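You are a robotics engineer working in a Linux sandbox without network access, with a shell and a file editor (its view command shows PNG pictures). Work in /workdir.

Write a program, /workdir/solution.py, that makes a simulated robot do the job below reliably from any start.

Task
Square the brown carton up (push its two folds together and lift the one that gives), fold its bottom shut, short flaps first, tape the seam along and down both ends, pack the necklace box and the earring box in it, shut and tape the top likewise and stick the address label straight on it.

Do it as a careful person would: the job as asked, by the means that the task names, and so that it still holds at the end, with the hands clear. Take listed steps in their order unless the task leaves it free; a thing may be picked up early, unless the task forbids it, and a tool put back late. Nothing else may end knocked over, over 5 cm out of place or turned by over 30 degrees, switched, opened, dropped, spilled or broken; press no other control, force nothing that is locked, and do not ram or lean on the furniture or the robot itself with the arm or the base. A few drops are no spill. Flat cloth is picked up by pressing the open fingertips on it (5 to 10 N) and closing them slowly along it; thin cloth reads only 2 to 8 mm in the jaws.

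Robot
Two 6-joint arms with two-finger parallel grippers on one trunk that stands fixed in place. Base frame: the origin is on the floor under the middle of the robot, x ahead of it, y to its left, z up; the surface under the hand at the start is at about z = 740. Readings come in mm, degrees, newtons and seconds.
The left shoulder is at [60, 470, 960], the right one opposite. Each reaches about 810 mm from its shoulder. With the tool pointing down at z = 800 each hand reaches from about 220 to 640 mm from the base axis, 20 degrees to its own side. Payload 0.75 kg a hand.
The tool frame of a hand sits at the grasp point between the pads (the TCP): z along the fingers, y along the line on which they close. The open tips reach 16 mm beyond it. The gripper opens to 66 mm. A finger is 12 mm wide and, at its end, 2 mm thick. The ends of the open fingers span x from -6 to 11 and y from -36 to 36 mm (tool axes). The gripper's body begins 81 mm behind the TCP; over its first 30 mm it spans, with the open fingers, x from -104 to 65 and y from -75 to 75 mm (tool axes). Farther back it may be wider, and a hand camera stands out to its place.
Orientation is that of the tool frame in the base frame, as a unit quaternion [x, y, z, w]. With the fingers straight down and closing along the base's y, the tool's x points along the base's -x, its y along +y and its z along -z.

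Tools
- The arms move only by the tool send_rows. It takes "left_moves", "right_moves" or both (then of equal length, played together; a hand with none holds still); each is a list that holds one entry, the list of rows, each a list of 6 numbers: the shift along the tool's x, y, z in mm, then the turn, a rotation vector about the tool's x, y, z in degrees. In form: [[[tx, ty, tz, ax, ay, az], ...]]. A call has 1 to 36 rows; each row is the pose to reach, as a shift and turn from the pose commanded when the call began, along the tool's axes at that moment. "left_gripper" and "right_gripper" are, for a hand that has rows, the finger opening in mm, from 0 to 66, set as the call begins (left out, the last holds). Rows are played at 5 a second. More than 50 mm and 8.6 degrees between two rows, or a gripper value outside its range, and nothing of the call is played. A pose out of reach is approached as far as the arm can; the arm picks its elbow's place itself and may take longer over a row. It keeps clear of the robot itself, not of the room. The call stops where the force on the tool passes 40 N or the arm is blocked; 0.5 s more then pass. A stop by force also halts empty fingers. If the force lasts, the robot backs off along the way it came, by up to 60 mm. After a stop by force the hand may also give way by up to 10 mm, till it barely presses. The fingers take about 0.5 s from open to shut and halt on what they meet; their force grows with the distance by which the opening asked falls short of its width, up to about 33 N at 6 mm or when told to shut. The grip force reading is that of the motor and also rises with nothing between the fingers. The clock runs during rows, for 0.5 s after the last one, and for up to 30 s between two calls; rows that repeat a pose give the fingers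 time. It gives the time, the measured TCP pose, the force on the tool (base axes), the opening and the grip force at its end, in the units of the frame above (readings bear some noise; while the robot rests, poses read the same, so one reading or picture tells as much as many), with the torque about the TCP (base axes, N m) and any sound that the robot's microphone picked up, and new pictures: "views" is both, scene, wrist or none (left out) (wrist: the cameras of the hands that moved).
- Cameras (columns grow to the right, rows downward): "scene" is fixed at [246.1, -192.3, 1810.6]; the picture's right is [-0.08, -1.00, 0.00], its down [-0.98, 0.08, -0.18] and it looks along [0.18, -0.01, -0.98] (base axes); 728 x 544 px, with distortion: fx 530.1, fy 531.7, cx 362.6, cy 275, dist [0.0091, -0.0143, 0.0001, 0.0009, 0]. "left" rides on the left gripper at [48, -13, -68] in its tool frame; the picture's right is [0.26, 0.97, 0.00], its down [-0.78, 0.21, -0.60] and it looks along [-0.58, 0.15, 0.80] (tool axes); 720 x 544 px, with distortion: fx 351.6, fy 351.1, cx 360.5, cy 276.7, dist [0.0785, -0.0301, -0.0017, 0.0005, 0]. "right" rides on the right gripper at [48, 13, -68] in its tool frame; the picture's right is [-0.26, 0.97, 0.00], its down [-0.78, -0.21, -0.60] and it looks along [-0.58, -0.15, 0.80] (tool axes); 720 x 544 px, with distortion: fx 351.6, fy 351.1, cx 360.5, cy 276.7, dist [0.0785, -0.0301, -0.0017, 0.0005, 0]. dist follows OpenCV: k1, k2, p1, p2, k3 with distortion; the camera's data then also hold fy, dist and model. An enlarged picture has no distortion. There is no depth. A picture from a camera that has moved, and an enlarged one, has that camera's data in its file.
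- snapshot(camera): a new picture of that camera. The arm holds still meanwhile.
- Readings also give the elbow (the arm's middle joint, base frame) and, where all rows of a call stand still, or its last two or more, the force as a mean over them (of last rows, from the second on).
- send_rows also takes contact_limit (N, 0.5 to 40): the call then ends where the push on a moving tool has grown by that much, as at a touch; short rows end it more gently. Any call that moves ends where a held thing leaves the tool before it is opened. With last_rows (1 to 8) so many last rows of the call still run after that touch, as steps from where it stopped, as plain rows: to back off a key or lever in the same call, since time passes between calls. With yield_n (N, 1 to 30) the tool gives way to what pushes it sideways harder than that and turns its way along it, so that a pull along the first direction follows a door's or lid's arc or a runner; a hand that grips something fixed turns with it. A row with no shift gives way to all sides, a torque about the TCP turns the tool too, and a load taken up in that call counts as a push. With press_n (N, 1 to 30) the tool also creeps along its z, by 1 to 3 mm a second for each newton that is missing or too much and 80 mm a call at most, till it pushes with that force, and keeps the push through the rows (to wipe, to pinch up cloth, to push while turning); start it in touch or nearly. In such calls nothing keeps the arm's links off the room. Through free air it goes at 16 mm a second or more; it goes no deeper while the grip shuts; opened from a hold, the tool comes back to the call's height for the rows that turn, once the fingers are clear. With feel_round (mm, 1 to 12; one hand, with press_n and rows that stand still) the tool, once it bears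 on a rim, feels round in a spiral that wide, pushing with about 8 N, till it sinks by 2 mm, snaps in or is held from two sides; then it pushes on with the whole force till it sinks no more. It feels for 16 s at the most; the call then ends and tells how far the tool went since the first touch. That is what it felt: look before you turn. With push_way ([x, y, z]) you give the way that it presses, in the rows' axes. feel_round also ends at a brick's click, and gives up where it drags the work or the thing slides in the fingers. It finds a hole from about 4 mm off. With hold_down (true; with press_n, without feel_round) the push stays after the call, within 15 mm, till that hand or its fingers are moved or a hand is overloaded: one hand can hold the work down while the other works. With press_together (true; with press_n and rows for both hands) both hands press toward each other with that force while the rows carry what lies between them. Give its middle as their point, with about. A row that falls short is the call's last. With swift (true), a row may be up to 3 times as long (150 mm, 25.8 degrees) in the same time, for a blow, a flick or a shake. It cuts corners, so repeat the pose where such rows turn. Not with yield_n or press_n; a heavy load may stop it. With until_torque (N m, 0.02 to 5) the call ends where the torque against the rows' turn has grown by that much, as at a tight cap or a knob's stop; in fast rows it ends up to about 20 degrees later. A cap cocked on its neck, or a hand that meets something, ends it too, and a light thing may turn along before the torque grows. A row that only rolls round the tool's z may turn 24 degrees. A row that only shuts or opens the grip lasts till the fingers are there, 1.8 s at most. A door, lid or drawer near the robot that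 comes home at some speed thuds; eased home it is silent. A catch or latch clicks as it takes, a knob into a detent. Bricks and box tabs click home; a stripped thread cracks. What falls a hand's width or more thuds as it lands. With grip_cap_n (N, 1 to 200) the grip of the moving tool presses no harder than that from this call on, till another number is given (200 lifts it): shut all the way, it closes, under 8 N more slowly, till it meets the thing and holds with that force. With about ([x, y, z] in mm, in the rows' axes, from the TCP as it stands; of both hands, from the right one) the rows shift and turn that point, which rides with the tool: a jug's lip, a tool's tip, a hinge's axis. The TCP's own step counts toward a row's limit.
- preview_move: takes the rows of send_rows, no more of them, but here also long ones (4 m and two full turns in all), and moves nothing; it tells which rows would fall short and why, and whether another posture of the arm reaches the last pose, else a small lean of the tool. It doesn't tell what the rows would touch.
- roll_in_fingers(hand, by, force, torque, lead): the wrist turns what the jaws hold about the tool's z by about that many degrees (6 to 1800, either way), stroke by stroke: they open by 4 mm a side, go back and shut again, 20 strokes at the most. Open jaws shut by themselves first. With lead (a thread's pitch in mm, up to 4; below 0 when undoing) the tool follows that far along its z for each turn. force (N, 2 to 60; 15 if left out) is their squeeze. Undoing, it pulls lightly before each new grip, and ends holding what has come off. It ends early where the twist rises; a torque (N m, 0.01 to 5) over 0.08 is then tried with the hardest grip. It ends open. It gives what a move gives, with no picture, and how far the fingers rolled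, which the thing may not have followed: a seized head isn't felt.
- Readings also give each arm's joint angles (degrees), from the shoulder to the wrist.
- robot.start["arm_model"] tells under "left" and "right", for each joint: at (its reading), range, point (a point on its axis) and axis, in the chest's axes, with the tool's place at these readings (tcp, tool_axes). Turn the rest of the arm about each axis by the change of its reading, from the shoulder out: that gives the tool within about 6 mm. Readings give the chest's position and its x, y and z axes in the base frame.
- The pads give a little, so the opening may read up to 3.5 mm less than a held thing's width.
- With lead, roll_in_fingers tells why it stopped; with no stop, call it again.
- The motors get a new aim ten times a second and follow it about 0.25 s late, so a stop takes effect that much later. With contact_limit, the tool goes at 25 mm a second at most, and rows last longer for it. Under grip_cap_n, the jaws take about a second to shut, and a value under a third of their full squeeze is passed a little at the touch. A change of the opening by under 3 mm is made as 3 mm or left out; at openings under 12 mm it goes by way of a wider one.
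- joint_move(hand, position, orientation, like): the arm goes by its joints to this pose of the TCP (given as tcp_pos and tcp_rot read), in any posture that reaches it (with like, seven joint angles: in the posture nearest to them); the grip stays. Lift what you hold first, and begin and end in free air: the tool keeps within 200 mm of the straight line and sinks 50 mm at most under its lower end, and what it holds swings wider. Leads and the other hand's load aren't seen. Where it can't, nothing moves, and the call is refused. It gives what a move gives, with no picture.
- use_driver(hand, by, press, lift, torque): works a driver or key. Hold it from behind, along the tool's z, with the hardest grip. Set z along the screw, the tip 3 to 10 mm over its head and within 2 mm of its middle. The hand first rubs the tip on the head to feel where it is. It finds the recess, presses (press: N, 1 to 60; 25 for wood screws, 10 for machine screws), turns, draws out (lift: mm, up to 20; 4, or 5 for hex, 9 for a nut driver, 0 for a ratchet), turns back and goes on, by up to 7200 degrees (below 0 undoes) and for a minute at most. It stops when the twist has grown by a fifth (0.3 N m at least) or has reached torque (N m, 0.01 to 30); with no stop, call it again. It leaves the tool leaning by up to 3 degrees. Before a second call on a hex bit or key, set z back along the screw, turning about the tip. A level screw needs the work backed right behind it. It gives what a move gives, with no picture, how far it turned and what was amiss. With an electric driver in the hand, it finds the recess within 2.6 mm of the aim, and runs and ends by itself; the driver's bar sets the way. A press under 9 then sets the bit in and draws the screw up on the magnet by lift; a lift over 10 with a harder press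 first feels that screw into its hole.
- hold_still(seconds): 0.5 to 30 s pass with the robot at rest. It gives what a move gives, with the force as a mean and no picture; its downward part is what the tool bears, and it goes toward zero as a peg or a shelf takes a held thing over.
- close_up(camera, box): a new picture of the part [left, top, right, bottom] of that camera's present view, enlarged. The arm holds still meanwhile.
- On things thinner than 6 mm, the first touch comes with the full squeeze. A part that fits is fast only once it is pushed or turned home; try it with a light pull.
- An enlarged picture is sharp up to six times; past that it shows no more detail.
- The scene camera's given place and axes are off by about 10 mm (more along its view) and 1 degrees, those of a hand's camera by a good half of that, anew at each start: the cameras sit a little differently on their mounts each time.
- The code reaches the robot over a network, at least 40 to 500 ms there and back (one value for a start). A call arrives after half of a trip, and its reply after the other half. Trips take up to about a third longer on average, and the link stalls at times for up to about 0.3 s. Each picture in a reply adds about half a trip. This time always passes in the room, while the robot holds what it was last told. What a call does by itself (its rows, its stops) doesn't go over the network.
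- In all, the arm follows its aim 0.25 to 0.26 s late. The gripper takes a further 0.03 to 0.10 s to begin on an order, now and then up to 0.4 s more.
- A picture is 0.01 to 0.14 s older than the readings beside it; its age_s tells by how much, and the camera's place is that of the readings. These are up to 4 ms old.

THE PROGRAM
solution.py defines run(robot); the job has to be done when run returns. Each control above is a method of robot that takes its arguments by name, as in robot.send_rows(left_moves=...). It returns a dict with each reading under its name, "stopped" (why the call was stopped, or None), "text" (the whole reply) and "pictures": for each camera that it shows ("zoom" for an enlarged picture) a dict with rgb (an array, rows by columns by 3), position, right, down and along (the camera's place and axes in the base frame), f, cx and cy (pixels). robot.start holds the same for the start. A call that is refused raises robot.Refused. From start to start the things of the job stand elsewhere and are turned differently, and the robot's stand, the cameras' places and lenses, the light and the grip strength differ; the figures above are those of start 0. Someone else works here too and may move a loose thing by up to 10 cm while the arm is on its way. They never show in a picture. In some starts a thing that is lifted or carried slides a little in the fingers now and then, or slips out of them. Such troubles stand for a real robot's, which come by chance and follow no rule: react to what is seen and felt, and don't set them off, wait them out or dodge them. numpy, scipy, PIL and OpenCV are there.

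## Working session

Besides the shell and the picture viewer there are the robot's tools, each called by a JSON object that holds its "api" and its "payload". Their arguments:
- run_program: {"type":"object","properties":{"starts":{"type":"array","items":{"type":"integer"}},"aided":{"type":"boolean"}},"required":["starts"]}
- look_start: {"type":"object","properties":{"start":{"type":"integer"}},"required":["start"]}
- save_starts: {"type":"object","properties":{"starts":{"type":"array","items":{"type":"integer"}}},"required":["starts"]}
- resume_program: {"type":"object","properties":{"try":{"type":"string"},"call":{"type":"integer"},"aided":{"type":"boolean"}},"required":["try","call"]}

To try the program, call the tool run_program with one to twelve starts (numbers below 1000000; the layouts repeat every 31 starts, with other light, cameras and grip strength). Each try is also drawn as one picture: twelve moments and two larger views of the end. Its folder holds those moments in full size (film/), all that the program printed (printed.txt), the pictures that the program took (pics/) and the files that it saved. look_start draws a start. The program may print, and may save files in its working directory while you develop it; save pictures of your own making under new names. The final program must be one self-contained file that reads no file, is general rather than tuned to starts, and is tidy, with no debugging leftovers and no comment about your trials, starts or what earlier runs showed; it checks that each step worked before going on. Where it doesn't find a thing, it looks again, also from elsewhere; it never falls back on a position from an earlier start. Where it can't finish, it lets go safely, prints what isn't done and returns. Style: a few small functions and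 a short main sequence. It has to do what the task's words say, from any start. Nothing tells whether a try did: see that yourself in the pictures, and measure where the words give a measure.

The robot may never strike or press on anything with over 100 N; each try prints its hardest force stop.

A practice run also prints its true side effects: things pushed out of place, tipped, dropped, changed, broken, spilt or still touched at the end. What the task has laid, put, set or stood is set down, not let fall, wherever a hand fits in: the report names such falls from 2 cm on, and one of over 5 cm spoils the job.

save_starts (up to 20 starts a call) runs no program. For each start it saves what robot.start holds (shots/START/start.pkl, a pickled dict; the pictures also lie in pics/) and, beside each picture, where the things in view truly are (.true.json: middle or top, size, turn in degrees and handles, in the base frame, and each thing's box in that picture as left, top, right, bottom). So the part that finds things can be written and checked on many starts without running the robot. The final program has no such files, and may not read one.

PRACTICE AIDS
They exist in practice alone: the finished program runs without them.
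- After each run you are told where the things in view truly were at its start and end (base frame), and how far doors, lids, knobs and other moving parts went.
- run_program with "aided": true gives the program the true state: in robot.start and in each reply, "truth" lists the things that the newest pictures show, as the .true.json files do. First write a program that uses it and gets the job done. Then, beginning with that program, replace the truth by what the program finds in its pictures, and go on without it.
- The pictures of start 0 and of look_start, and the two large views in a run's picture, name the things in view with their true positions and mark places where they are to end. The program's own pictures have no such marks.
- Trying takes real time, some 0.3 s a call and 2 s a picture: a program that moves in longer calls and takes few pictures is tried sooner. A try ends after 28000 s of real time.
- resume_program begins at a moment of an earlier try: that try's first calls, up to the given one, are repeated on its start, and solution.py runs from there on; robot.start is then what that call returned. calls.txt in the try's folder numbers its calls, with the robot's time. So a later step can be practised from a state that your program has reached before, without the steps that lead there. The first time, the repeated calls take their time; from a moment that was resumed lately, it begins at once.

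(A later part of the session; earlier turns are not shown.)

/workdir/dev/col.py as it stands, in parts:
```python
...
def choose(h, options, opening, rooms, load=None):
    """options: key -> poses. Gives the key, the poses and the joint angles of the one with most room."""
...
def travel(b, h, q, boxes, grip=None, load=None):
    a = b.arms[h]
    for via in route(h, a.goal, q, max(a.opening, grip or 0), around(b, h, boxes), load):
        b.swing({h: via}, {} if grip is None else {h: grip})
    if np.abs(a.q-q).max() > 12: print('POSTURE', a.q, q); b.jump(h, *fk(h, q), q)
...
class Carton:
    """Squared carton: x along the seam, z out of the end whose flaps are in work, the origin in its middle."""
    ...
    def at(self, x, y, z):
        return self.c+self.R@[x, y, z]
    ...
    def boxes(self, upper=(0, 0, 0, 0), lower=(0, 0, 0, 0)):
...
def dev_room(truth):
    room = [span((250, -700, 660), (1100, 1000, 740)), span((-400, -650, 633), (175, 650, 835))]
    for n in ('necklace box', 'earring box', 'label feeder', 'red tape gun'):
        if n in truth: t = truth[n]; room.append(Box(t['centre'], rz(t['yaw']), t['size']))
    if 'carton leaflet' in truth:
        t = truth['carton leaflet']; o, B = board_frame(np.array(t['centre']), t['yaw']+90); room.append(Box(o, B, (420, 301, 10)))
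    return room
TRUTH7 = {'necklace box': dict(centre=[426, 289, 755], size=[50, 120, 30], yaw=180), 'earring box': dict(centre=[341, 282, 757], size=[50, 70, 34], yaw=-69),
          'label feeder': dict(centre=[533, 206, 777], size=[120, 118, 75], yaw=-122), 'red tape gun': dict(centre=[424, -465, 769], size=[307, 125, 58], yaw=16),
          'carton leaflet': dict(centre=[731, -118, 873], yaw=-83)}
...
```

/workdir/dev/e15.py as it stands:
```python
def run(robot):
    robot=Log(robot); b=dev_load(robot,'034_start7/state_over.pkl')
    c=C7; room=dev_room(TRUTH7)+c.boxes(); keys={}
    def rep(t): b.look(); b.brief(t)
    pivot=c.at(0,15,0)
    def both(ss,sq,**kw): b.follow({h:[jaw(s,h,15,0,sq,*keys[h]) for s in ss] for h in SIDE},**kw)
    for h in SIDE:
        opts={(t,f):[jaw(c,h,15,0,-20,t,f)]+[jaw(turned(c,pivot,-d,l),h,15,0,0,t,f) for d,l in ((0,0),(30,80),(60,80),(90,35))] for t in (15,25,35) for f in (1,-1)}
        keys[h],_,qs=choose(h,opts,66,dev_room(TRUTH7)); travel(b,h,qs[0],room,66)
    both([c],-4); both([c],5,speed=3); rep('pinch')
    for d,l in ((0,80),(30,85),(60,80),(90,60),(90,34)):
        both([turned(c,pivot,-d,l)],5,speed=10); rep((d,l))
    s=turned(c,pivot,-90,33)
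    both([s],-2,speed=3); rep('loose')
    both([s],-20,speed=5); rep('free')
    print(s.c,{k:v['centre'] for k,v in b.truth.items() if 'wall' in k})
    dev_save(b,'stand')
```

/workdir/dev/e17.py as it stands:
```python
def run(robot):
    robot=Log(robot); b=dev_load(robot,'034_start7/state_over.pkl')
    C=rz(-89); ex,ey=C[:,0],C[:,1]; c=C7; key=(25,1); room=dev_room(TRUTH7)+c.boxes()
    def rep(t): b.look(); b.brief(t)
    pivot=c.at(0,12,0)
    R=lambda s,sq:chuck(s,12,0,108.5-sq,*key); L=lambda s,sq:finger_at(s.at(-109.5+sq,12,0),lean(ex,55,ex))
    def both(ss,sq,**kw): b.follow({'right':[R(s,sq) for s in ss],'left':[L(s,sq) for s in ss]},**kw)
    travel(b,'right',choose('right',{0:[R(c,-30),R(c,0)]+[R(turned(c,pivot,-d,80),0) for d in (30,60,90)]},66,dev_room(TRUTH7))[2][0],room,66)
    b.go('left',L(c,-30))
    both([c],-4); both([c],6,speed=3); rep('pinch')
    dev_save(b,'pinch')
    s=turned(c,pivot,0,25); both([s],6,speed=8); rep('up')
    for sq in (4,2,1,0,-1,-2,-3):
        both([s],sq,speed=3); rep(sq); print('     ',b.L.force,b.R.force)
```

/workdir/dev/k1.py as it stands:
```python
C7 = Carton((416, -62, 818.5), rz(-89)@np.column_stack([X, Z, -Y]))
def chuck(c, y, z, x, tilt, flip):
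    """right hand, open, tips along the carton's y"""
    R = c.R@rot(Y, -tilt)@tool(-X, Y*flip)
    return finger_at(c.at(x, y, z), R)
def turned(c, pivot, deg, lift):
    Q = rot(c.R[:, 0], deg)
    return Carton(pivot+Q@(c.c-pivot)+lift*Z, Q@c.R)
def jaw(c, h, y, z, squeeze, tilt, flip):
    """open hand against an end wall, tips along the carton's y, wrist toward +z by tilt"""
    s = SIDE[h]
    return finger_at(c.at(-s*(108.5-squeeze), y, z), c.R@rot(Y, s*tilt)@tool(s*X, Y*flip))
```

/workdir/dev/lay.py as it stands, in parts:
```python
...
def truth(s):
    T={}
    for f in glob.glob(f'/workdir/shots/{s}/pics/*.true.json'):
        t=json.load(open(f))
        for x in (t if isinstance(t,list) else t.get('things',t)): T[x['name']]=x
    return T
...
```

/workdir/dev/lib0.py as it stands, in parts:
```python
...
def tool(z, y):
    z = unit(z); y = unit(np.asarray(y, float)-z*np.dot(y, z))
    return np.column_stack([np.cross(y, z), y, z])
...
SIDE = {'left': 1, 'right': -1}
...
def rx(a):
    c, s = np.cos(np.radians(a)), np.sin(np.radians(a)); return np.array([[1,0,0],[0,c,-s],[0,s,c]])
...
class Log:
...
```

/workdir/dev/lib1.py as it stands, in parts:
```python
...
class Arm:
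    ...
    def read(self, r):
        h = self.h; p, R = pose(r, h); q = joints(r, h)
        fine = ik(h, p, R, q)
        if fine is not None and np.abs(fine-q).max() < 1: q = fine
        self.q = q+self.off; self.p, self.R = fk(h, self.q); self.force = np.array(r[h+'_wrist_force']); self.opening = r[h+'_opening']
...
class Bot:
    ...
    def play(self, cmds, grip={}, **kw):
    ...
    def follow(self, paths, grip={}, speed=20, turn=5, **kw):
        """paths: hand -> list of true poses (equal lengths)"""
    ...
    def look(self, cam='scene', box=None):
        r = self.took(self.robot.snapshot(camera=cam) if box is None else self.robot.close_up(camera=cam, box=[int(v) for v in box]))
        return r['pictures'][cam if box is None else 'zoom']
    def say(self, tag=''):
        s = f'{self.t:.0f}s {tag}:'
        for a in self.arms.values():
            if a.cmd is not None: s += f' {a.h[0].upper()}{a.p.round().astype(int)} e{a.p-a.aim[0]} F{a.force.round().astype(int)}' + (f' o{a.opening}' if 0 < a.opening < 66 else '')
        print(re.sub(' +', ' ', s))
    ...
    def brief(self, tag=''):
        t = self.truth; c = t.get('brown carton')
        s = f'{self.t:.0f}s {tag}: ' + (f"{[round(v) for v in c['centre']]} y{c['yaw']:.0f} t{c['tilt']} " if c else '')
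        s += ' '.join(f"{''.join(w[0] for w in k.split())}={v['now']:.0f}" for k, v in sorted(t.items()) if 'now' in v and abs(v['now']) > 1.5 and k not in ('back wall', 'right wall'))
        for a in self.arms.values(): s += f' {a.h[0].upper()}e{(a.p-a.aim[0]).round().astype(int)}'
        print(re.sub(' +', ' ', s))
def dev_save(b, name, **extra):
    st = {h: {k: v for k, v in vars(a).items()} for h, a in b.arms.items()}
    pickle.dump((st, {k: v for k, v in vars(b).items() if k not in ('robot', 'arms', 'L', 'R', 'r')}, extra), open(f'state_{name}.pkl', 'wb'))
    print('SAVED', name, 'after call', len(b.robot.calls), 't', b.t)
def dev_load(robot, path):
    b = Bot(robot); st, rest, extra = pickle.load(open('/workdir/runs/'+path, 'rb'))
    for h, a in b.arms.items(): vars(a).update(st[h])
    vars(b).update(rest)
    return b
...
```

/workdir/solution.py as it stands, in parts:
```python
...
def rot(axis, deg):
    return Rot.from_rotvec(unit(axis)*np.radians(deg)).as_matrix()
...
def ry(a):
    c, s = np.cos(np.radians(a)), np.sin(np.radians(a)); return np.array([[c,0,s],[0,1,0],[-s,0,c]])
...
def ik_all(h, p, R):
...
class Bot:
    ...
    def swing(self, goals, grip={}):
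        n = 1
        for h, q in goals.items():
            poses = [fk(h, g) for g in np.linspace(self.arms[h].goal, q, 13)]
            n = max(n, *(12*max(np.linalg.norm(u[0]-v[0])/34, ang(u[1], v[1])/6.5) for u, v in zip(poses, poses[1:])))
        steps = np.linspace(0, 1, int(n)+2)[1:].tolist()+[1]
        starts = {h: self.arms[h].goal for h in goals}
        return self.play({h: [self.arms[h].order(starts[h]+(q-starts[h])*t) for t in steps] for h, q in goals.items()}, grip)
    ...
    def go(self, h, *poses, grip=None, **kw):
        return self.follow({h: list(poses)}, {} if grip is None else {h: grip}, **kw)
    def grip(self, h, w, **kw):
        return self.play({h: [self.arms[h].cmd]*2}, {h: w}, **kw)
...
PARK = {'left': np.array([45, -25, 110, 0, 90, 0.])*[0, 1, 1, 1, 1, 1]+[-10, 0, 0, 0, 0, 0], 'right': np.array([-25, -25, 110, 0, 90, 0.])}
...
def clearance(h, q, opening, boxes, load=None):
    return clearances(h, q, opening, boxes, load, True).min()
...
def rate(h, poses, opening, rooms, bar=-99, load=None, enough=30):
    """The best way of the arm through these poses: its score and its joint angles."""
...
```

{"api": "resume_program", "payload": {"try": "034_start7", "call": 87, "aided": true}}

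```text
start 7: the program ran to its end; ended at 269 s after 24 calls; force stops 0; side effects: none; picture: runs/039_start7/film.png
truly, at the start (base frame, mm): brown carton middle [415.0, -60.0, 742.0], turned -89.0 degrees; necklace box middle [366.0, 119.0, 755.0], turned -120.0 degrees; brown carton inside top [371.0, -61.0, 818.0], turned -89.0 degrees; earring box middle [341.0, 282.0, 757.0], turned -69.0 degrees; address label middle [501.0, 226.0, 815.0], turned -122.0 degrees; label feeder middle [533.0, 206.0, 777.0], turned -122.0 degrees; brown carton left bottom flap middle [330.0, -32.0, 748.0], turned to 0.0 degrees (shut 90.0, open 0.0); brown carton front bottom flap middle [327.0, -62.0, 742.0], turned to 0.0 degrees (shut 90.0, open 0.0); brown carton left wall middle [415.0, -30.0, 748.0], turned to 2.0 degrees (shut 90.0, open 0.0); brown carton back bottom flap middle [330.0, -212.0, 751.0], turned to 0.0 degrees (shut 90.0, open 0.0); brown carton back wall middle [419.0, -210.0, 751.0], turned to 178.0 degrees (shut 90.0, open 0.0); brown carton left top flap middle [500.0, -28.0, 748.0], turned to 0.0 degrees (shut 90.0, open 0.0); brown carton front top flap middle [504.0, -58.0, 742.0], turned to 0.0 degrees (shut 90.0, open 0.0); brown carton back top flap middle [508.0, -208.0, 751.0], turned to 0.0 degrees (shut 90.0, open 0.0); duster middle [336.0, 502.0, 760.0], its own corners [[322.0, 521.0, 741.0], [285.0, 430.0, 746.0], [390.0, 440.0, 741.0], [392.0, 612.0, 741.0]], 18% lying open
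truly, at the end (base frame, mm): brown carton middle [386.0, -76.0, 742.0], turned -89.0 degrees; necklace box middle [426.0, 289.0, 755.0], turned 180.0 degrees; earring box middle [341.0, 282.0, 757.0], turned -69.0 degrees; address label middle [501.0, 226.0, 815.0], turned -122.0 degrees; brown carton right wall middle [388.0, -180.0, 819.0], turned to 92.0 degrees (shut 90.0, open 0.0); brown carton right top flap middle [473.0, -178.0, 819.0], turned to 0.0 degrees (shut 90.0, open 0.0); brown carton left wall middle [384.0, 34.0, 819.0], turned to 92.0 degrees (shut 90.0, open 0.0); brown carton left top flap middle [469.0, 35.0, 819.0], turned to 1.3 degrees (shut 90.0, open 0.0); brown carton back wall middle [386.0, -70.0, 895.0], turned to 88.0 degrees (shut 90.0, open 0.0); brown carton right bottom flap middle [304.0, -182.0, 819.0], turned to 0.0 degrees (shut 90.0, open 0.0); brown carton back top flap middle [475.0, -68.0, 895.0], turned to 0.0 degrees (shut 90.0, open 0.0); brown carton left bottom flap middle [299.0, 32.0, 819.0], turned to 0.0 degrees (shut 90.0, open 0.0); brown carton back bottom flap middle [297.0, -72.0, 895.0], turned to 0.1 degrees (shut 90.0, open 0.0); brown carton front top flap middle [475.0, -74.0, 742.0], turned to 1.1 degrees (shut 90.0, open 0.0); label feeder middle [533.0, 206.0, 777.0], turned -122.0 degrees; brown carton front bottom flap middle [297.0, -77.0, 742.0], turned to 0.2 degrees (shut 90.0, open 0.0)
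truly, parts that move: brown carton left bottom flap turns from 90 (shut) to 0 (open) degrees: 0 at the start, 0 to 0 on the way, 0 at the end; brown carton front bottom flap turns from 90 (shut) to 0 (open) degrees: 0 at the start, 0 to 0.2 on the way, 0.2 at the end; brown carton left wall turns from 90 (shut) to 0 (open) degrees: 2 at the start, 2 to 114.7 on the way, 92 at the end; brown carton back bottom flap turns from 90 (shut) to 0 (open) degrees: 0 at the start, 0 to 0.1 on the way, 0.1 at the end; brown carton back wall turns from 90 (shut) to 0 (open) degrees: 178 at the start, 65.3 to 178 on the way, 88 at the end; brown carton left top flap turns from 90 (shut) to 0 (open) degrees: 0 at the start, 0 to 1.3 on the way, 1.3 at the end; brown carton front top flap turns from 90 (shut) to 0 (open) degrees: 0 at the start, 0 to 1.2 on the way, 1.1 at the end; brown carton back top flap turns from 90 (shut) to 0 (open) degrees: 0 at the start, 0 to 0 on the way, 0 at the end
   choose left [25  1] score 8 [ 40.  46. 120. -25. -77. -84.] [ 33.  33. 104. -84. -49.  49.]
   choose right [35 -1] score 4 [ 24.  44. 135. -32. -89. -90.] [  19.   23.  113. -105.  -54.   55.]
252s pinch: [424, -59, 742] y-89 t0 lw=90 Le[ 6 10 -1] Re[ 5 -9 -1]
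255s (0, 80): [427, -60, 821] y-89 t0 lw=90 Le[10 9 -2] Re[ 8 -11 -2]
257s (30, 85): [379, -60, 835] y-89 t30 lw=90 Le[ 7 10 -5] Re[ 6 -10 -5]
260s (60, 80): [391, -71, 772] y-91 t17 lw=110 Le[1 1 1] Re[ 1 -2 -1]
263s (90, 60): [388, -70, 771] y-90 t16 lw=110 Le[1 2 0] Re[ 2 -1 2]
264s (90, 34): [387, -75, 770] y-89 t16 lw=115 Le[2 1 1] Re[ 1 -2 0]
266s loose: [386, -77, 755] y-89 t7 lw=106 Le[2 1 1] Re[-1 0 -1]
268s free: [386, -76, 742] y-89 t0 lw=92 Le[ 1 -1 3] Re[0 1 0]
[401.  -62.3 866.5] {'right wall': [388.0, -180.0, 819.0], 'left wall': [384.0, 34.0, 819.0], 'back wall': [386.0, -70.0, 895.0]}
SAVED stand after call 24 t 268.1
```

```bash
cd /workdir; python3 - <<'E'
s=open('/workdir/dev/e15.py').read()
s=s[:s.index("    for d,l in ((0,80)")]+'''    dev_save(b,'pinch',keys=keys)
    for l in (80,20,80,20,80):
        both([turned(c,pivot,0,l)],5,speed=10); rep(l)
    for d in (30,40,44,48,52,60):
        both([turned(c,pivot,-d,85)],9,speed=10); rep(d)
        if d>=40: b.look('right')
'''
open('/workdir/dev/e17.py','w').write(s)
E
./mk k1 e17
```

```text
(no output)
```

{"api": "resume_program", "payload": {"try": "034_start7", "call": 87, "aided": true}}

```text
start 7: the program ran to its end; ended at 277 s after 37 calls; force stops 0; side effects: carton back is still touched; carton left is still touched; picture: runs/040_start7/film.png
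truly, at the start (base frame, mm): brown carton middle [415.0, -60.0, 742.0], turned -89.0 degrees; necklace box middle [366.0, 119.0, 755.0], turned -120.0 degrees; brown carton inside top [371.0, -61.0, 818.0], turned -89.0 degrees; earring box middle [341.0, 282.0, 757.0], turned -69.0 degrees; address label middle [501.0, 226.0, 815.0], turned -122.0 degrees; label feeder middle [533.0, 206.0, 777.0], turned -122.0 degrees; brown carton left bottom flap middle [330.0, -32.0, 748.0], turned to 0.0 degrees (shut 90.0, open 0.0); brown carton front bottom flap middle [327.0, -62.0, 742.0], turned to 0.0 degrees (shut 90.0, open 0.0); brown carton left wall middle [415.0, -30.0, 748.0], turned to 2.0 degrees (shut 90.0, open 0.0); brown carton back bottom flap middle [330.0, -212.0, 751.0], turned to 0.0 degrees (shut 90.0, open 0.0); brown carton back wall middle [419.0, -210.0, 751.0], turned to 178.0 degrees (shut 90.0, open 0.0); brown carton left top flap middle [500.0, -28.0, 748.0], turned to 0.0 degrees (shut 90.0, open 0.0); brown carton front top flap middle [504.0, -58.0, 742.0], turned to 0.0 degrees (shut 90.0, open 0.0); brown carton back top flap middle [508.0, -208.0, 751.0], turned to 0.0 degrees (shut 90.0, open 0.0); duster middle [336.0, 502.0, 760.0], its own corners [[322.0, 521.0, 741.0], [285.0, 430.0, 746.0], [390.0, 440.0, 741.0], [392.0, 612.0, 741.0]], 18% lying open
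truly, at the end (base frame, mm): brown carton middle [395.0, -78.0, 772.0], turned -92.0 degrees; necklace box middle [426.0, 289.0, 755.0], turned 180.0 degrees; earring box middle [341.0, 282.0, 757.0], turned -69.0 degrees; address label middle [501.0, 226.0, 815.0], turned -122.0 degrees; brown carton left wall middle [399.0, 31.0, 879.0], turned to 112.6 degrees (shut 90.0, open 0.0); brown carton left top flap middle [484.0, 27.0, 879.0], turned to 1.3 degrees (shut 90.0, open 0.0); brown carton back wall middle [396.0, -64.0, 925.0], turned to 67.4 degrees (shut 90.0, open 0.0); brown carton left bottom flap middle [314.0, 34.0, 879.0], turned to 0.0 degrees (shut 90.0, open 0.0); brown carton right wall middle [392.0, -174.0, 818.0], turned to 112.6 degrees (shut 90.0, open 0.0); brown carton back top flap middle [484.0, -68.0, 925.0], turned to 0.0 degrees (shut 90.0, open 0.0); brown carton right top flap middle [477.0, -177.0, 818.0], turned to 0.0 degrees (shut 90.0, open 0.0); brown carton back bottom flap middle [307.0, -61.0, 925.0], turned to 0.0 degrees (shut 90.0, open 0.0); brown carton right bottom flap middle [307.0, -171.0, 818.0], turned to 0.0 degrees (shut 90.0, open 0.0); brown carton front top flap middle [484.0, -82.0, 773.0], turned to 1.2 degrees (shut 90.0, open 0.0); brown carton front bottom flap middle [306.0, -75.0, 772.0], turned to 0.2 degrees (shut 90.0, open 0.0); label feeder middle [533.0, 206.0, 777.0], turned -122.0 degrees
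truly, parts that move: brown carton left bottom flap turns from 90 (shut) to 0 (open) degrees: 0 at the start, 0 to 0 on the way, 0 at the end; brown carton front bottom flap turns from 90 (shut) to 0 (open) degrees: 0 at the start, 0 to 0.2 on the way, 0.2 at the end; brown carton left wall turns from 90 (shut) to 0 (open) degrees: 2 at the start, 2 to 118 on the way, 112.6 at the end; brown carton back bottom flap turns from 90 (shut) to 0 (open) degrees: 0 at the start, 0 to 0 on the way, 0 at the end; brown carton back wall turns from 90 (shut) to 0 (open) degrees: 178 at the start, 62 to 178 on the way, 67.4 at the end; brown carton left top flap turns from 90 (shut) to 0 (open) degrees: 0 at the start, 0 to 1.3 on the way, 1.3 at the end; brown carton front top flap turns from 90 (shut) to 0 (open) degrees: 0 at the start, 0 to 1.2 on the way, 1.2 at the end; brown carton back top flap turns from 90 (shut) to 0 (open) degrees: 0 at the start, 0 to 0 on the way, 0 at the end
   choose left [25  1] score 8 [ 40.  46. 120. -25. -77. -84.] [ 33.  33. 104. -84. -49.  49.]
   choose right [35 -1] score 4 [ 24.  44. 135. -32. -89. -90.] [  19.   23.  113. -105.  -54.   55.]
252s pinch: [424, -59, 742] y-89 t0 lw=90 Le[ 6 10 -1] Re[ 5 -9 -1]
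SAVED pinch after call 10 t 251.7
254s 80: [426, -60, 821] y-89 t0 lw=90 Le[10 9 -1] Re[ 8 -11 -2]
257s 20: [423, -60, 759] y-89 t1 lw=90 Le[ 6 9 -2] Re[ 6 -10 -3]
259s 80: [427, -62, 821] y-89 t1 lw=91 Le[10 7 0] Re[ 8 -12 -2]
262s 20: [423, -60, 759] y-89 t1 lw=90 Le[ 6 9 -2] Re[ 5 -11 -3]
264s 80: [427, -61, 821] y-88 t0 lw=90 Le[10 9 -1] Re[ 9 -11 0]
267s 30: [370, -61, 815] y-98 t29 lw=106 Le[10 13 -7] Re[ 7 -13 -4]
268s 40: [396, -62, 788] y-91 t27 lw=118 Le[ 1 2 -1] Re[-1 -1 0]
270s 44: [395, -61, 789] y-90 t27 lw=118 Le[ 0 1 -1] Re[-1 -1 -1]
272s 48: [404, -81, 777] y-96 t19 lw=118 Le[1 2 0] Re[ 0 -2 -2]
274s 52: [401, -80, 776] y-95 t19 lw=116 Le[1 2 0] Re[ 0 -2 0]
276s 60: [395, -78, 772] y-92 t17 lw=113 Le[1 2 1] Re[ 1 -1 0]
```

```bash
cd /workdir; cat > dev/e17.py <<'E'
def run(robot):
    robot=Log(robot); b=dev_load(robot,'040_start7/state_pinch.pkl')
    c=C7; keys={'left':(25,1),'right':(35,-1)}; pivot=c.at(0,15,0)
    def both(ss,sq,**kw): b.follow({h:[jaw(s,h,15,0,sq,*keys[h]) for s in ss] for h in SIDE},**kw)
    both([turned(c,pivot,0,80)],5,speed=10)
    for d in [15,30,36]+list(np.arange(39,70,1.5)):
        both([turned(c,pivot,-d,80)],5,speed=10,turn=2.5)
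        b.look(); t=b.truth; cc=t['brown carton']
        print(d,cc['centre'],cc['yaw'],cc['tilt'],t['left wall']['now'],b.L.q-b.L.goal,b.R.q-b.R.goal,b.L.opening,b.R.opening)
        if d==39: b.look('left'); b.look('right')
        if cc['centre'][2]<800: break
E
./mk k1 e17
```

```text
(no output)
```

{"api": "resume_program", "payload": {"try": "040_start7", "call": 97, "aided": true}}

```text
start 7: the program ran to its end; ended at 261 s after 7 calls; force stops 0; side effects: carton right is still touched; carton left is still touched; picture: runs/041_start7/film.png
truly, at the start (base frame, mm): brown carton middle [415.0, -60.0, 742.0], turned -89.0 degrees; necklace box middle [366.0, 119.0, 755.0], turned -120.0 degrees; brown carton inside top [371.0, -61.0, 818.0], turned -89.0 degrees; earring box middle [341.0, 282.0, 757.0], turned -69.0 degrees; address label middle [501.0, 226.0, 815.0], turned -122.0 degrees; label feeder middle [533.0, 206.0, 777.0], turned -122.0 degrees; brown carton left bottom flap middle [330.0, -32.0, 748.0], turned to 0.0 degrees (shut 90.0, open 0.0); brown carton front bottom flap middle [327.0, -62.0, 742.0], turned to 0.0 degrees (shut 90.0, open 0.0); brown carton left wall middle [415.0, -30.0, 748.0], turned to 2.0 degrees (shut 90.0, open 0.0); brown carton back bottom flap middle [330.0, -212.0, 751.0], turned to 0.0 degrees (shut 90.0, open 0.0); brown carton back wall middle [419.0, -210.0, 751.0], turned to 178.0 degrees (shut 90.0, open 0.0); brown carton left top flap middle [500.0, -28.0, 748.0], turned to 0.0 degrees (shut 90.0, open 0.0); brown carton front top flap middle [504.0, -58.0, 742.0], turned to 0.0 degrees (shut 90.0, open 0.0); brown carton back top flap middle [508.0, -208.0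, 751.0], turned to 0.0 degrees (shut 90.0, open 0.0); duster middle [336.0, 502.0, 760.0], its own corners [[322.0, 521.0, 741.0], [285.0, 430.0, 746.0], [390.0, 440.0, 741.0], [392.0, 612.0, 741.0]], 18% lying open
truly, at the end (base frame, mm): brown carton middle [397.0, -56.0, 784.0], turned -89.0 degrees; necklace box middle [426.0, 289.0, 755.0], turned 180.0 degrees; earring box middle [341.0, 282.0, 757.0], turned -69.0 degrees; address label middle [501.0, 226.0, 815.0], turned -122.0 degrees; brown carton left wall middle [396.0, 38.0, 903.0], turned to 111.6 degrees (shut 90.0, open 0.0); brown carton left top flap middle [481.0, 39.0, 903.0], turned to 1.3 degrees (shut 90.0, open 0.0); brown carton left bottom flap middle [311.0, 37.0, 903.0], turned to 0.0 degrees (shut 90.0, open 0.0); brown carton right wall middle [399.0, -157.0, 818.0], turned to 111.6 degrees (shut 90.0, open 0.0); brown carton back wall middle [398.0, -63.0, 937.0], turned to 68.4 degrees (shut 90.0, open 0.0); brown carton right top flap middle [484.0, -156.0, 818.0], turned to 0.0 degrees (shut 90.0, open 0.0); brown carton back top flap middle [486.0, -62.0, 937.0], turned to 0.0 degrees (shut 90.0, open 0.0); brown carton right bottom flap middle [314.0, -158.0, 818.0], turned to 0.0 degrees (shut 90.0, open 0.0); brown carton back bottom flap middle [309.0, -64.0, 937.0], turned to 0.1 degrees (shut 90.0, open 0.0); brown carton front top flap middle [486.0, -55.0, 785.0], turned to 1.2 degrees (shut 90.0, open 0.0); brown carton front bottom flap middle [309.0, -57.0, 784.0], turned to 0.2 degrees (shut 90.0, open 0.0); label feeder middle [533.0, 206.0, 777.0], turned -122.0 degrees
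truly, parts that move: brown carton left bottom flap turns from 90 (shut) to 0 (open) degrees: 0 at the start, 0 to 0 on the way, 0 at the end; brown carton front bottom flap turns from 90 (shut) to 0 (open) degrees: 0 at the start, 0 to 0.2 on the way, 0.2 at the end; brown carton left wall turns from 90 (shut) to 0 (open) degrees: 2 at the start, 2 to 111.6 on the way, 111.6 at the end; brown carton back bottom flap turns from 90 (shut) to 0 (open) degrees: 0 at the start, 0 to 0.1 on the way, 0.1 at the end; brown carton back wall turns from 90 (shut) to 0 (open) degrees: 178 at the start, 68.4 to 178 on the way, 68.4 at the end; brown carton left top flap turns from 90 (shut) to 0 (open) degrees: 0 at the start, 0 to 1.3 on the way, 1.3 at the end; brown carton front top flap turns from 90 (shut) to 0 (open) degrees: 0 at the start, 0 to 1.2 on the way, 1.2 at the end; brown carton back top flap turns from 90 (shut) to 0 (open) degrees: 0 at the start, 0 to 0 on the way, 0 at the end
15 [401.0, -60.0, 822.0] -89.0 15 90.6 [-1.1  0.1  0.5  1.1 -0.2 -1. ] [-1.1  0.6  0.7  1.4 -0.9 -0.8] 66.0 66.0
30 [378.0, -60.0, 830.0] -89.0 30 90.1 [-1.2  0.3  0.5  0.7 -0.2 -1.1] [-1.2  0.3  0.8  1.4 -0.3 -1.1] 66.0 66.0
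36 [397.0, -56.0, 784.0] -89.0 24 111.6 [-0.3  0.4  0.2  0.5 -0.6 -0.9] [-0.5 -0.   0.4  0.5 -0.2 -0.4] 66.0 66.0
```

```bash
cd /workdir; head -12 runs/041_start7/printed.txt; ./show 041 5:7 2 0.9
```

```text
15 [401.0, -60.0, 822.0] -89.0 15 90.6 [-1.1  0.1  0.5  1.1 -0.2 -1. ] [-1.1  0.6  0.7  1.4 -0.9 -0.8] 66.0 66.0
30 [378.0, -60.0, 830.0] -89.0 30 90.1 [-1.2  0.3  0.5  0.7 -0.2 -1.1] [-1.2  0.3  0.8  1.4 -0.3 -1.1] 66.0 66.0
36 [397.0, -56.0, 784.0] -89.0 24 111.6 [-0.3  0.4  0.2  0.5 -0.6 -0.9] [-0.5 -0.   0.4  0.5 -0.2 -0.4] 66.0 66.0Traceback (most recent call last):
  File "/workdir/./show", line 11, in <module>
    cv2.imwrite('/workdir/pics/a.png',mont(ims,cols)); print(len(fs),'pictures')
                                      ~~~~^^^^^^^^^^
  File "/workdir/mont.py", line 3, in mont
    h=max(i.shape[0] for i in ims);w=max(i.shape[1] for i in ims)
ValueError: max() iterable argument is empty
```

View /workdir/pics/a.png

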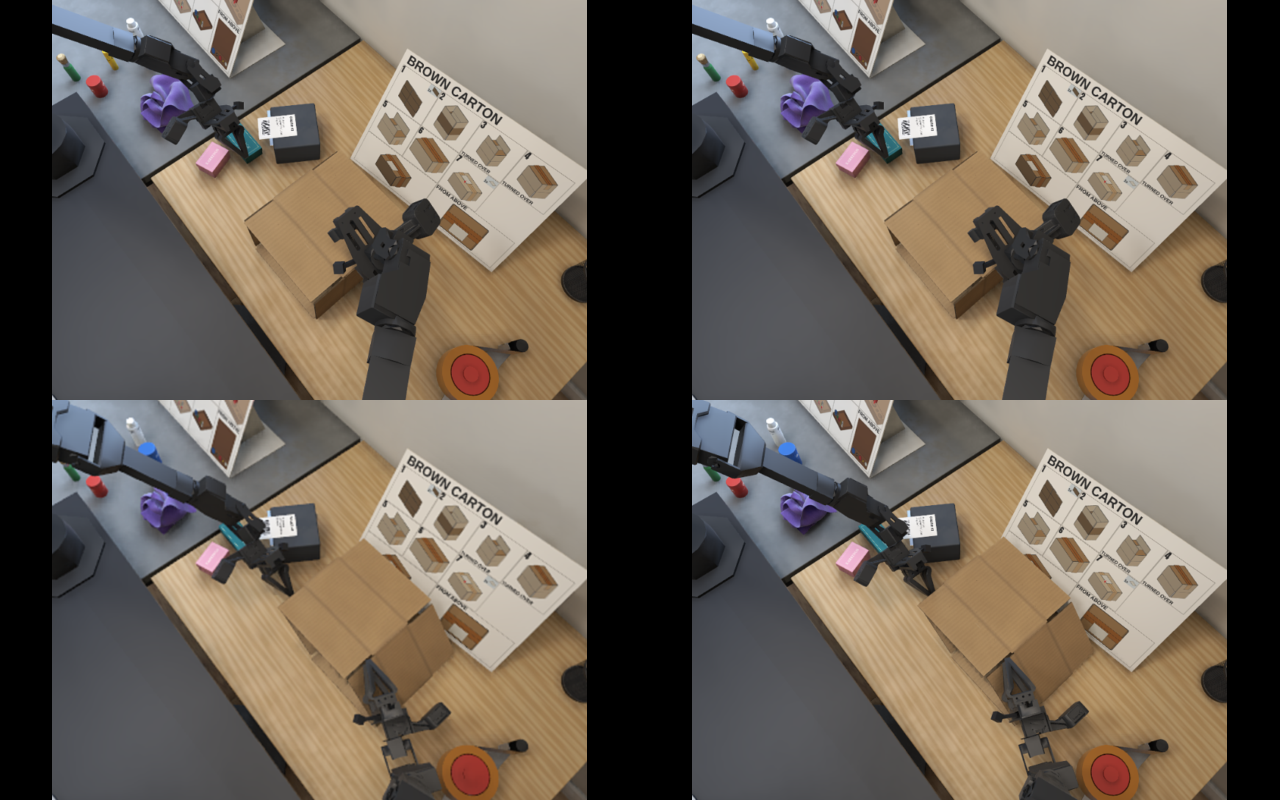

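```bash
cd /workdir
cat >> dev/k1.py <<'E'
def nip(c, h, y, depth, dip, flip):
    """jaws on the free edge of a short flap"""
    return c.at(-SIDE[h]*106.75, y, 122-depth), c.R@rx(-dip)@tool(-Z, X*flip)
E
cat > dev/e15.py <<'E'
def run(robot):
    robot=Log(robot); b=dev_load(robot,'034_start7/state_over.pkl')
    c=Carton((418,-62,818.5),C7.R); room=dev_room(TRUTH7)+c.boxes(); keys={}
    def rep(t): b.look(); b.brief(t)
    pivot=c.at(0,0,0); steps=((0,0),(0,40),(20,60),(40,80),(60,85),(80,70),(90,60),(90,48))
    def both(ss,depth,**kw): b.follow({h:[nip(s,h,10,depth,*keys[h]) for s in ss] for h in SIDE},**kw)
    for h in SIDE:
        opts={(t,f):[nip(c,h,10,-35,t,f)]+[nip(turned(c,pivot,-d,l),h,10,12,t,f) for d,l in steps] for t in (10,18,25,35) for f in (1,-1)}
        keys[h],_,qs=choose(h,opts,40,dev_room(TRUTH7)); travel(b,h,qs[0],room,40)
    both([c],12); b.play({h:[a.cmd]*3 for h,a in b.arms.items()},{h:0 for h in SIDE}); rep('grip'); b.say()
    for part in (steps[1:4],steps[4:]):
        both([turned(c,pivot,-d,l) for d,l in part],12,speed=12); rep(part[-1])
    s=turned(c,pivot,-90,48)
    b.play({h:[a.cmd]*3 for h,a in b.arms.items()},{h:30 for h in SIDE}); rep('loose')
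    both([s],-40,speed=10); rep('free')
    print(s.c,{k:v['centre'] for k,v in b.truth.items() if 'wall' in k})
    dev_save(b,'stand')
E
./mk k1 e15
```

```text
(no output)
```

{"api": "resume_program", "payload": {"try": "034_start7", "call": 87, "aided": true}}

```text
start 7: the program crashed; ended at 216 s after 0 calls; force stops 0; side effects: none; picture: runs/042_start7/film.png
truly, at the start (base frame, mm): brown carton middle [415.0, -60.0, 742.0], turned -89.0 degrees; necklace box middle [366.0, 119.0, 755.0], turned -120.0 degrees; brown carton inside top [371.0, -61.0, 818.0], turned -89.0 degrees; earring box middle [341.0, 282.0, 757.0], turned -69.0 degrees; address label middle [501.0, 226.0, 815.0], turned -122.0 degrees; label feeder middle [533.0, 206.0, 777.0], turned -122.0 degrees; brown carton left bottom flap middle [330.0, -32.0, 748.0], turned to 0.0 degrees (shut 90.0, open 0.0); brown carton front bottom flap middle [327.0, -62.0, 742.0], turned to 0.0 degrees (shut 90.0, open 0.0); brown carton left wall middle [415.0, -30.0, 748.0], turned to 2.0 degrees (shut 90.0, open 0.0); brown carton back bottom flap middle [330.0, -212.0, 751.0], turned to 0.0 degrees (shut 90.0, open 0.0); brown carton back wall middle [419.0, -210.0, 751.0], turned to 178.0 degrees (shut 90.0, open 0.0); brown carton left top flap middle [500.0, -28.0, 748.0], turned to 0.0 degrees (shut 90.0, open 0.0); brown carton front top flap middle [504.0, -58.0, 742.0], turned to 0.0 degrees (shut 90.0, open 0.0); brown carton back top flap middle [508.0, -208.0, 751.0], turned to 0.0 degrees (shut 90.0, open 0.0); duster middle [336.0, 502.0, 760.0], its own corners [[322.0, 521.0, 741.0], [285.0, 430.0, 746.0], [390.0, 440.0, 741.0], [392.0, 612.0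, 741.0]], 18% lying open
truly, at the end (base frame, mm): brown carton middle [418.0, -62.0, 742.0], turned -89.0 degrees; necklace box middle [426.0, 289.0, 755.0], turned 180.0 degrees; earring box middle [341.0, 282.0, 757.0], turned -69.0 degrees; address label middle [501.0, 226.0, 815.0], turned -122.0 degrees; brown carton back wall middle [417.0, -56.0, 895.0], turned to 88.0 degrees (shut 90.0, open 0.0); brown carton back bottom flap middle [329.0, -59.0, 895.0], turned to 0.0 degrees (shut 90.0, open 0.0); brown carton left wall middle [415.0, 48.0, 819.0], turned to 92.0 degrees (shut 90.0, open 0.0); brown carton left bottom flap middle [330.0, 46.0, 819.0], turned to 0.0 degrees (shut 90.0, open 0.0); brown carton right wall middle [420.0, -166.0, 819.0], turned to 92.0 degrees (shut 90.0, open 0.0); brown carton back top flap middle [506.0, -54.0, 895.0], turned to 0.0 degrees (shut 90.0, open 0.0); brown carton right bottom flap middle [335.0, -168.0, 819.0], turned to -0.0 degrees (shut 90.0, open 0.0); brown carton left top flap middle [500.0, 49.0, 819.0], turned to 1.3 degrees (shut 90.0, open 0.0); label feeder middle [533.0, 206.0, 777.0], turned -122.0 degrees; brown carton right top flap middle [505.0, -164.0, 819.0], turned to -0.0 degrees (shut 90.0, open 0.0); brown carton front bottom flap middle [329.0, -64.0, 742.0], turned to 0.1 degrees (shut 90.0, open 0.0); duster middle [336.0, 502.0, 760.0], its own corners [[322.0, 521.0, 741.0], [285.0, 430.0, 746.0], [390.0, 440.0, 741.0], [392.0, 612.0, 741.0]], 18% lying open
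truly, parts that move: brown carton left bottom flap turns from 90 (shut) to 0 (open) degrees: 0 at the start, 0 to 0 on the way, 0 at the end; brown carton front bottom flap turns from 90 (shut) to 0 (open) degrees: 0 at the start, 0 to 0.1 on the way, 0.1 at the end; brown carton left wall turns from 90 (shut) to 0 (open) degrees: 2 at the start, 2 to 92 on the way, 92 at the end; brown carton back bottom flap turns from 90 (shut) to 0 (open) degrees: 0 at the start, 0 to 0 on the way, 0 at the end; brown carton back wall turns from 90 (shut) to 0 (open) degrees: 178 at the start, 88 to 178 on the way, 88 at the end; brown carton left top flap turns from 90 (shut) to 0 (open) degrees: 0 at the start, 0 to 1.3 on the way, 1.3 at the end; brown carton front top flap turns from 90 (shut) to 0 (open) degrees: 0 at the start, 0 to 0 on the way, 0 at the end; brown carton back top flap turns from 90 (shut) to 0 (open) degrees: 0 at the start, 0 to 0 on the way, 0 at the end
Traceback (most recent call last):
  File "solution.py", line 514, in run
    keys[h],_,qs=choose(h,opts,40,dev_room(TRUTH7)); travel(b,h,qs[0],room,40)
                 ~~~~~~^^^^^^^^^^^^^^^^^^^^^^^^^^^^
  File "solution.py", line 424, in choose
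    if best[1] is None: raise RuntimeError(f'the {h} hand has no way')
                        ^^^^^^^^^^^^^^^^^^^^^^^^^^^^^^^^^^^^^^^^^^^^^^
RuntimeError: the left hand has no way
```

```bash
cd /workdir; python3 - <<'E'
exec(open('/workdir/solution.py').read())
c=Carton((418,-62,818.5),C7.R); room=dev_room(TRUTH7); pivot=c.c; steps=((0,0),(0,40),(20,60),(40,80),(60,85),(80,70),(90,60),(90,48))
for h in SIDE:
  for t in (15,30):
    ps=[nip(c,h,10,-35,t,1)]+[nip(turned(c,pivot,-d,l),h,10,12,t,1) for d,l in steps[::2]+steps[-1:]]
    print(h,t)
    for p,R in ps:
        s=ik_all(h,p,R); print('  ',p.round(),(R[:,2]*100).round(),s and s[0].round(), s and round(clearance(h,s[0],40,room)))
E
```

```text
left 15
   [259.  42. 828.] [ 97.   2. -26.] [ 89.  46.  98. -81.  78. -36.] -89
   [306.  43. 828.] [ 97.   2. -26.] [ 83.  46.  98. -86.  74. -37.] -42
   [316.  43. 926.] [ 82.   1. -57.] [ 78.  26.  96. -64.  64. -67.] 52
   [ 370.   44. 1004.] [ 26.   0. -97.] [  59.   29.   60.  -13.   83. -119.] 160
   [426.  45. 988.] [-26.  -0. -97.] [] []
   [426.  45. 976.] [-26.  -0. -97.] [] []
left 30
   [259.  42. 828.] [ 87.   2. -50.] [ 87.  39. 100. -71.  66. -46.] -59
   [306.  43. 828.] [ 87.   2. -50.] [ 80.  40.  99. -75.  63. -48.] -47
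   [316.  43. 926.] [ 64.   1. -77.] [ 73.  24.  92. -45.  61. -84.] 95
   [ 370.   44. 1004.] [   0.    0. -100.] [  54.   37.   45.    0.   98. -125.] 150
   [426.  45. 988.] [-50.  -1. -87.] [] []
   [426.  45. 976.] [-50.  -1. -87.] [] []
right 15
   [ 263. -171.  828.] [ 97.   2. -26.] [ 88.  35. 131. -89.  75. -15.] -85
   [ 310. -171.  828.] [ 97.   2. -26.] [ 79.  35. 129. -97.  72. -16.] -38
   [ 320. -170.  926.] [ 82.   1. -57.] [ 72.   7. 127. -74.  54. -57.] 52
   [ 374. -170. 1004.] [ 26.   0. -97.] [  49.    8.   92.  -12.   70. -129.] 179
   [ 430. -169.  988.] [-26.  -0. -97.] [  36.   34.   54.    9.  104. -144.] 154
   [ 430. -169.  976.] [-26.  -0. -97.] [  36.   34.   56.    9.  101. -145.] 154
right 30
   [ 263. -171.  828.] [ 87.   2. -50.] [ 84.  25. 132. -84.  60. -26.] -59
   [ 310. -171.  828.] [ 87.   2. -50.] [ 75.  26. 130. -91.  57. -28.] -44
   [ 320. -170.  926.] [ 64.   1. -77.] [ 66.   4. 122. -52.  48. -81.] 95
   [ 374. -170. 1004.] [   0.    0. -100.] [  44.   15.   81.    0.   84. -137.] 174
   [ 430. -169.  988.] [-50.  -1. -87.] [  33.   48.   34.   18.  123. -141.] 135
   [ 430. -169.  976.] [-50.  -1. -87.] [  33.   47.   37.   18.  120. -142.] 136
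```

```bash
cd /workdir; cat >> dev/k1.py <<'E'
def nipl(c, x, depth, slant, flip):
    """right jaws on the free edge of the upper long flap"""
    return c.at(x, 76.75, 125.5-depth), c.R@ry(slant)@tool(-Z, Y*flip)
def rolled(c, deg, shift):
    return Carton(c.c+shift, rot(c.R[:, 0], -deg)@c.R)
E
cat > dev/e15.py <<'E'
c=Carton((418,-62,818.5),C7.R)
steps=[rolled(c,d,np.array([-18,52,0])*d/90+l*Z) for d,l in ((0,0),(10,45),(25,80),(45,95),(65,90),(90,70),(90,46))]
opts={(t,f):[nipl(c,5,-30,t,f)]+[nipl(s,5,10,t,f) for s in steps] for t in (35,45,55,62) for f in (1,-1)}
def run(robot):
    robot=Log(robot); b=dev_load(robot,'034_start7/state_over.pkl')
    room=dev_room(TRUTH7)+c.boxes()
    def rep(t): b.look(); b.brief(t)
    b.swing({'left':PARK['left']})
    key,poses,qs=choose('right',opts,30,dev_room(TRUTH7)); travel(b,'right',qs[0],room,30)
    b.go('right',poses[1],speed=10); b.grip('right',0); rep('grip'); b.say()
    b.go('right',*poses[2:5],speed=12); rep(45)
    b.go('right',*poses[5:7],speed=12); rep(90)
    b.go('right',poses[7],speed=6); rep('down')
    dev_save(b,'standheld')
    b.grip('right',30); rep('loose')
    b.go('right',nipl(steps[-1],5,-40,*key),speed=10); rep('free')
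    print(steps[-1].c,{k:v['centre'] for k,v in b.truth.items() if 'wall' in k})
    dev_save(b,'stand')
E
./mk k1 e15; python3 - <<'E'
exec(open('/workdir/solution.py').read())
for k,p in opts.items():
    s,qs=rate('right',p,30,[dev_room(TRUTH7)]*9); print(k,round(s),qs and (qs[0].round(),qs[-2].round()))
E
```

```text
(35, 1) -99 None
(35, -1) -99 None
(45, 1) -20 (array([ 76.,  30., 138.,  31., -80.,  84.]), array([ 37.,  36.,  58.,  40.,  62., 114.]))
(45, -1) -20 (array([ 76.,  30., 138.,  31., -80., -96.]), array([ 37.,  36.,  58.,  40.,  62., -66.]))
(55, 1) -99 None
(55, -1) -99 None
(62, 1) -99 None
(62, -1) -99 None
```

{"api": "resume_program", "payload": {"try": "034_start7", "call": 87, "aided": true}}

```text
start 7: the program ran to its end; ended at 258 s after 17 calls; force stops 0; side effects: none; picture: runs/043_start7/film.png
truly, at the start (base frame, mm): brown carton middle [415.0, -60.0, 742.0], turned -89.0 degrees; necklace box middle [366.0, 119.0, 755.0], turned -120.0 degrees; brown carton inside top [371.0, -61.0, 818.0], turned -89.0 degrees; earring box middle [341.0, 282.0, 757.0], turned -69.0 degrees; address label middle [501.0, 226.0, 815.0], turned -122.0 degrees; label feeder middle [533.0, 206.0, 777.0], turned -122.0 degrees; brown carton left bottom flap middle [330.0, -32.0, 748.0], turned to 0.0 degrees (shut 90.0, open 0.0); brown carton front bottom flap middle [327.0, -62.0, 742.0], turned to 0.0 degrees (shut 90.0, open 0.0); brown carton left wall middle [415.0, -30.0, 748.0], turned to 2.0 degrees (shut 90.0, open 0.0); brown carton back bottom flap middle [330.0, -212.0, 751.0], turned to 0.0 degrees (shut 90.0, open 0.0); brown carton back wall middle [419.0, -210.0, 751.0], turned to 178.0 degrees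 (shut 90.0, open 0.0); brown carton left top flap middle [500.0, -28.0, 748.0], turned to 0.0 degrees (shut 90.0, open 0.0); brown carton front top flap middle [504.0, -58.0, 742.0], turned to 0.0 degrees (shut 90.0, open 0.0); brown carton back top flap middle [508.0, -208.0, 751.0], turned to 0.0 degrees (shut 90.0, open 0.0); duster middle [336.0, 502.0, 760.0], its own corners [[322.0, 521.0, 741.0], [285.0, 430.0, 746.0], [390.0, 440.0, 741.0], [392.0, 612.0, 741.0]], 18% lying open
truly, at the end (base frame, mm): brown carton middle [306.0, -23.0, 742.0], turned -86.0 degrees; necklace box middle [426.0, 289.0, 755.0], turned 180.0 degrees; earring box middle [341.0, 282.0, 757.0], turned -69.0 degrees; address label middle [501.0, 226.0, 815.0], turned -122.0 degrees; brown carton back wall middle [306.0, -25.0, 895.0], turned to 90.9 degrees (shut 90.0, open 0.0); brown carton back top flap middle [394.0, -19.0, 895.0], turned to 0.1 degrees (shut 90.0, open 0.0); brown carton back bottom flap middle [217.0, -30.0, 896.0], turned to -0.6 degrees (shut 90.0, open 0.0); brown carton right wall middle [312.0, -130.0, 819.0], turned to 89.1 degrees (shut 90.0, open 0.0); brown carton left wall middle [299.0, 83.0, 819.0], turned to 89.1 degrees (shut 90.0, open 0.0); brown carton right top flap middle [397.0, -125.0, 818.0], turned to -0.0 degrees (shut 90.0, open 0.0); brown carton left top flap middle [384.0, 87.0, 819.0], turned to 1.3 degrees (shut 90.0, open 0.0); brown carton right bottom flap middle [228.0, -136.0, 818.0], turned to 0.0 degrees (shut 90.0, open 0.0); brown carton left bottom flap middle [214.0, 78.0, 819.0], turned to -0.1 degrees (shut 90.0, open 0.0); duster middle [336.0, 502.0, 760.0], its own corners [[322.0, 521.0, 741.0], [285.0, 430.0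, 746.0], [390.0, 440.0, 741.0], [392.0, 612.0, 741.0]], 18% lying open; brown carton front top flap middle [394.0, -17.0, 743.0], turned to 1.1 degrees (shut 90.0, open 0.0); silver dip jar middle [385.0, 650.0, 770.0], turned -90.0 degrees
truly, parts that move: brown carton left bottom flap turns from 90 (shut) to 0 (open) degrees: 0 at the start, -0.1 to 0 on the way, -0.1 at the end; brown carton front bottom flap turns from 90 (shut) to 0 (open) degrees: 0 at the start, 0 to 1.1 on the way, 1.1 at the end; brown carton left wall turns from 90 (shut) to 0 (open) degrees: 2 at the start, 2 to 92.3 on the way, 89.1 at the end; brown carton back bottom flap turns from 90 (shut) to 0 (open) degrees: 0 at the start, -0.8 to 2.1 on the way, -0.6 at the end; brown carton back wall turns from 90 (shut) to 0 (open) degrees: 178 at the start, 87.7 to 178 on the way, 90.9 at the end; brown carton left top flap turns from 90 (shut) to 0 (open) degrees: 0 at the start, 0 to 1.3 on the way, 1.3 at the end; brown carton front top flap turns from 90 (shut) to 0 (open) degrees: 0 at the start, 0 to 1.4 on the way, 1.1 at the end; brown carton back top flap turns from 90 (shut) to 0 (open) degrees: 0 at the start, 0 to 0.1 on the way, 0.1 at the end
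   choose right [45  1] score -20 [ 76.  30. 138.  31. -80.  84.] [ 37.  37.  61.  42.  59. 111.]
246s grip: [418, -62, 742] y-89 t0 bbf=2 lw=92 Le[ 2 -2 3] Re[ 1 -3 -1]
246s : L[ 302 510 1087] e[ 2.5 -2. 3.1] F[ 3 0 -1] R[303 -72 894] e[ 0.7 -3.5 -1. ] F[-5 -5 9] o2.5
STOP 250.4 None ["right hand out of reach, approached as far as the arm can: row 16 (row 16: the arm can't take that pose from this posture; short by 10.0 mm and 3.0 degrees)"]
250s 45: [360, -32, 844] y-88 t39 lw=90 Le[ 2 -2 3] Re[-14 -5 -15]
STOP 251.7 None ["right hand out of reach, approached as far as the arm can: row 1 (row 1: the arm can't take that pose from this posture; short by 10.0 mm and 4.0 degrees)"]
252s 90: [359, -30, 845] y-88 t40 lw=90 Le[ 2 -2 3] Re[-108 -32 31]
STOP 253.1 None ["right hand out of reach, approached as far as the arm can: row 1 (row 1: the arm can't take that pose from this posture; short by 6.0 mm and 0.0 degrees)"]
253s down: [362, -32, 841] y-88 t40 lw=90 Le[ 2 -2 3] Re[-103 -32 51]
SAVED standheld after call 13 t 253.1
255s loose: [356, -33, 824] y-88 t42 lw=90 Le[ 2 -2 3] Re[-103 -32 52]
257s free: [306, -23, 742] y-86 t0 lw=89 Le[ 2 -2 4] Re[-162 -23 44]
[400.  -10.  864.5] {'back wall': [306.0, -25.0, 895.0], 'right wall': [312.0, -130.0, 819.0], 'left wall': [299.0, 83.0, 819.0]}
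SAVED stand after call 17 t 257.1
```

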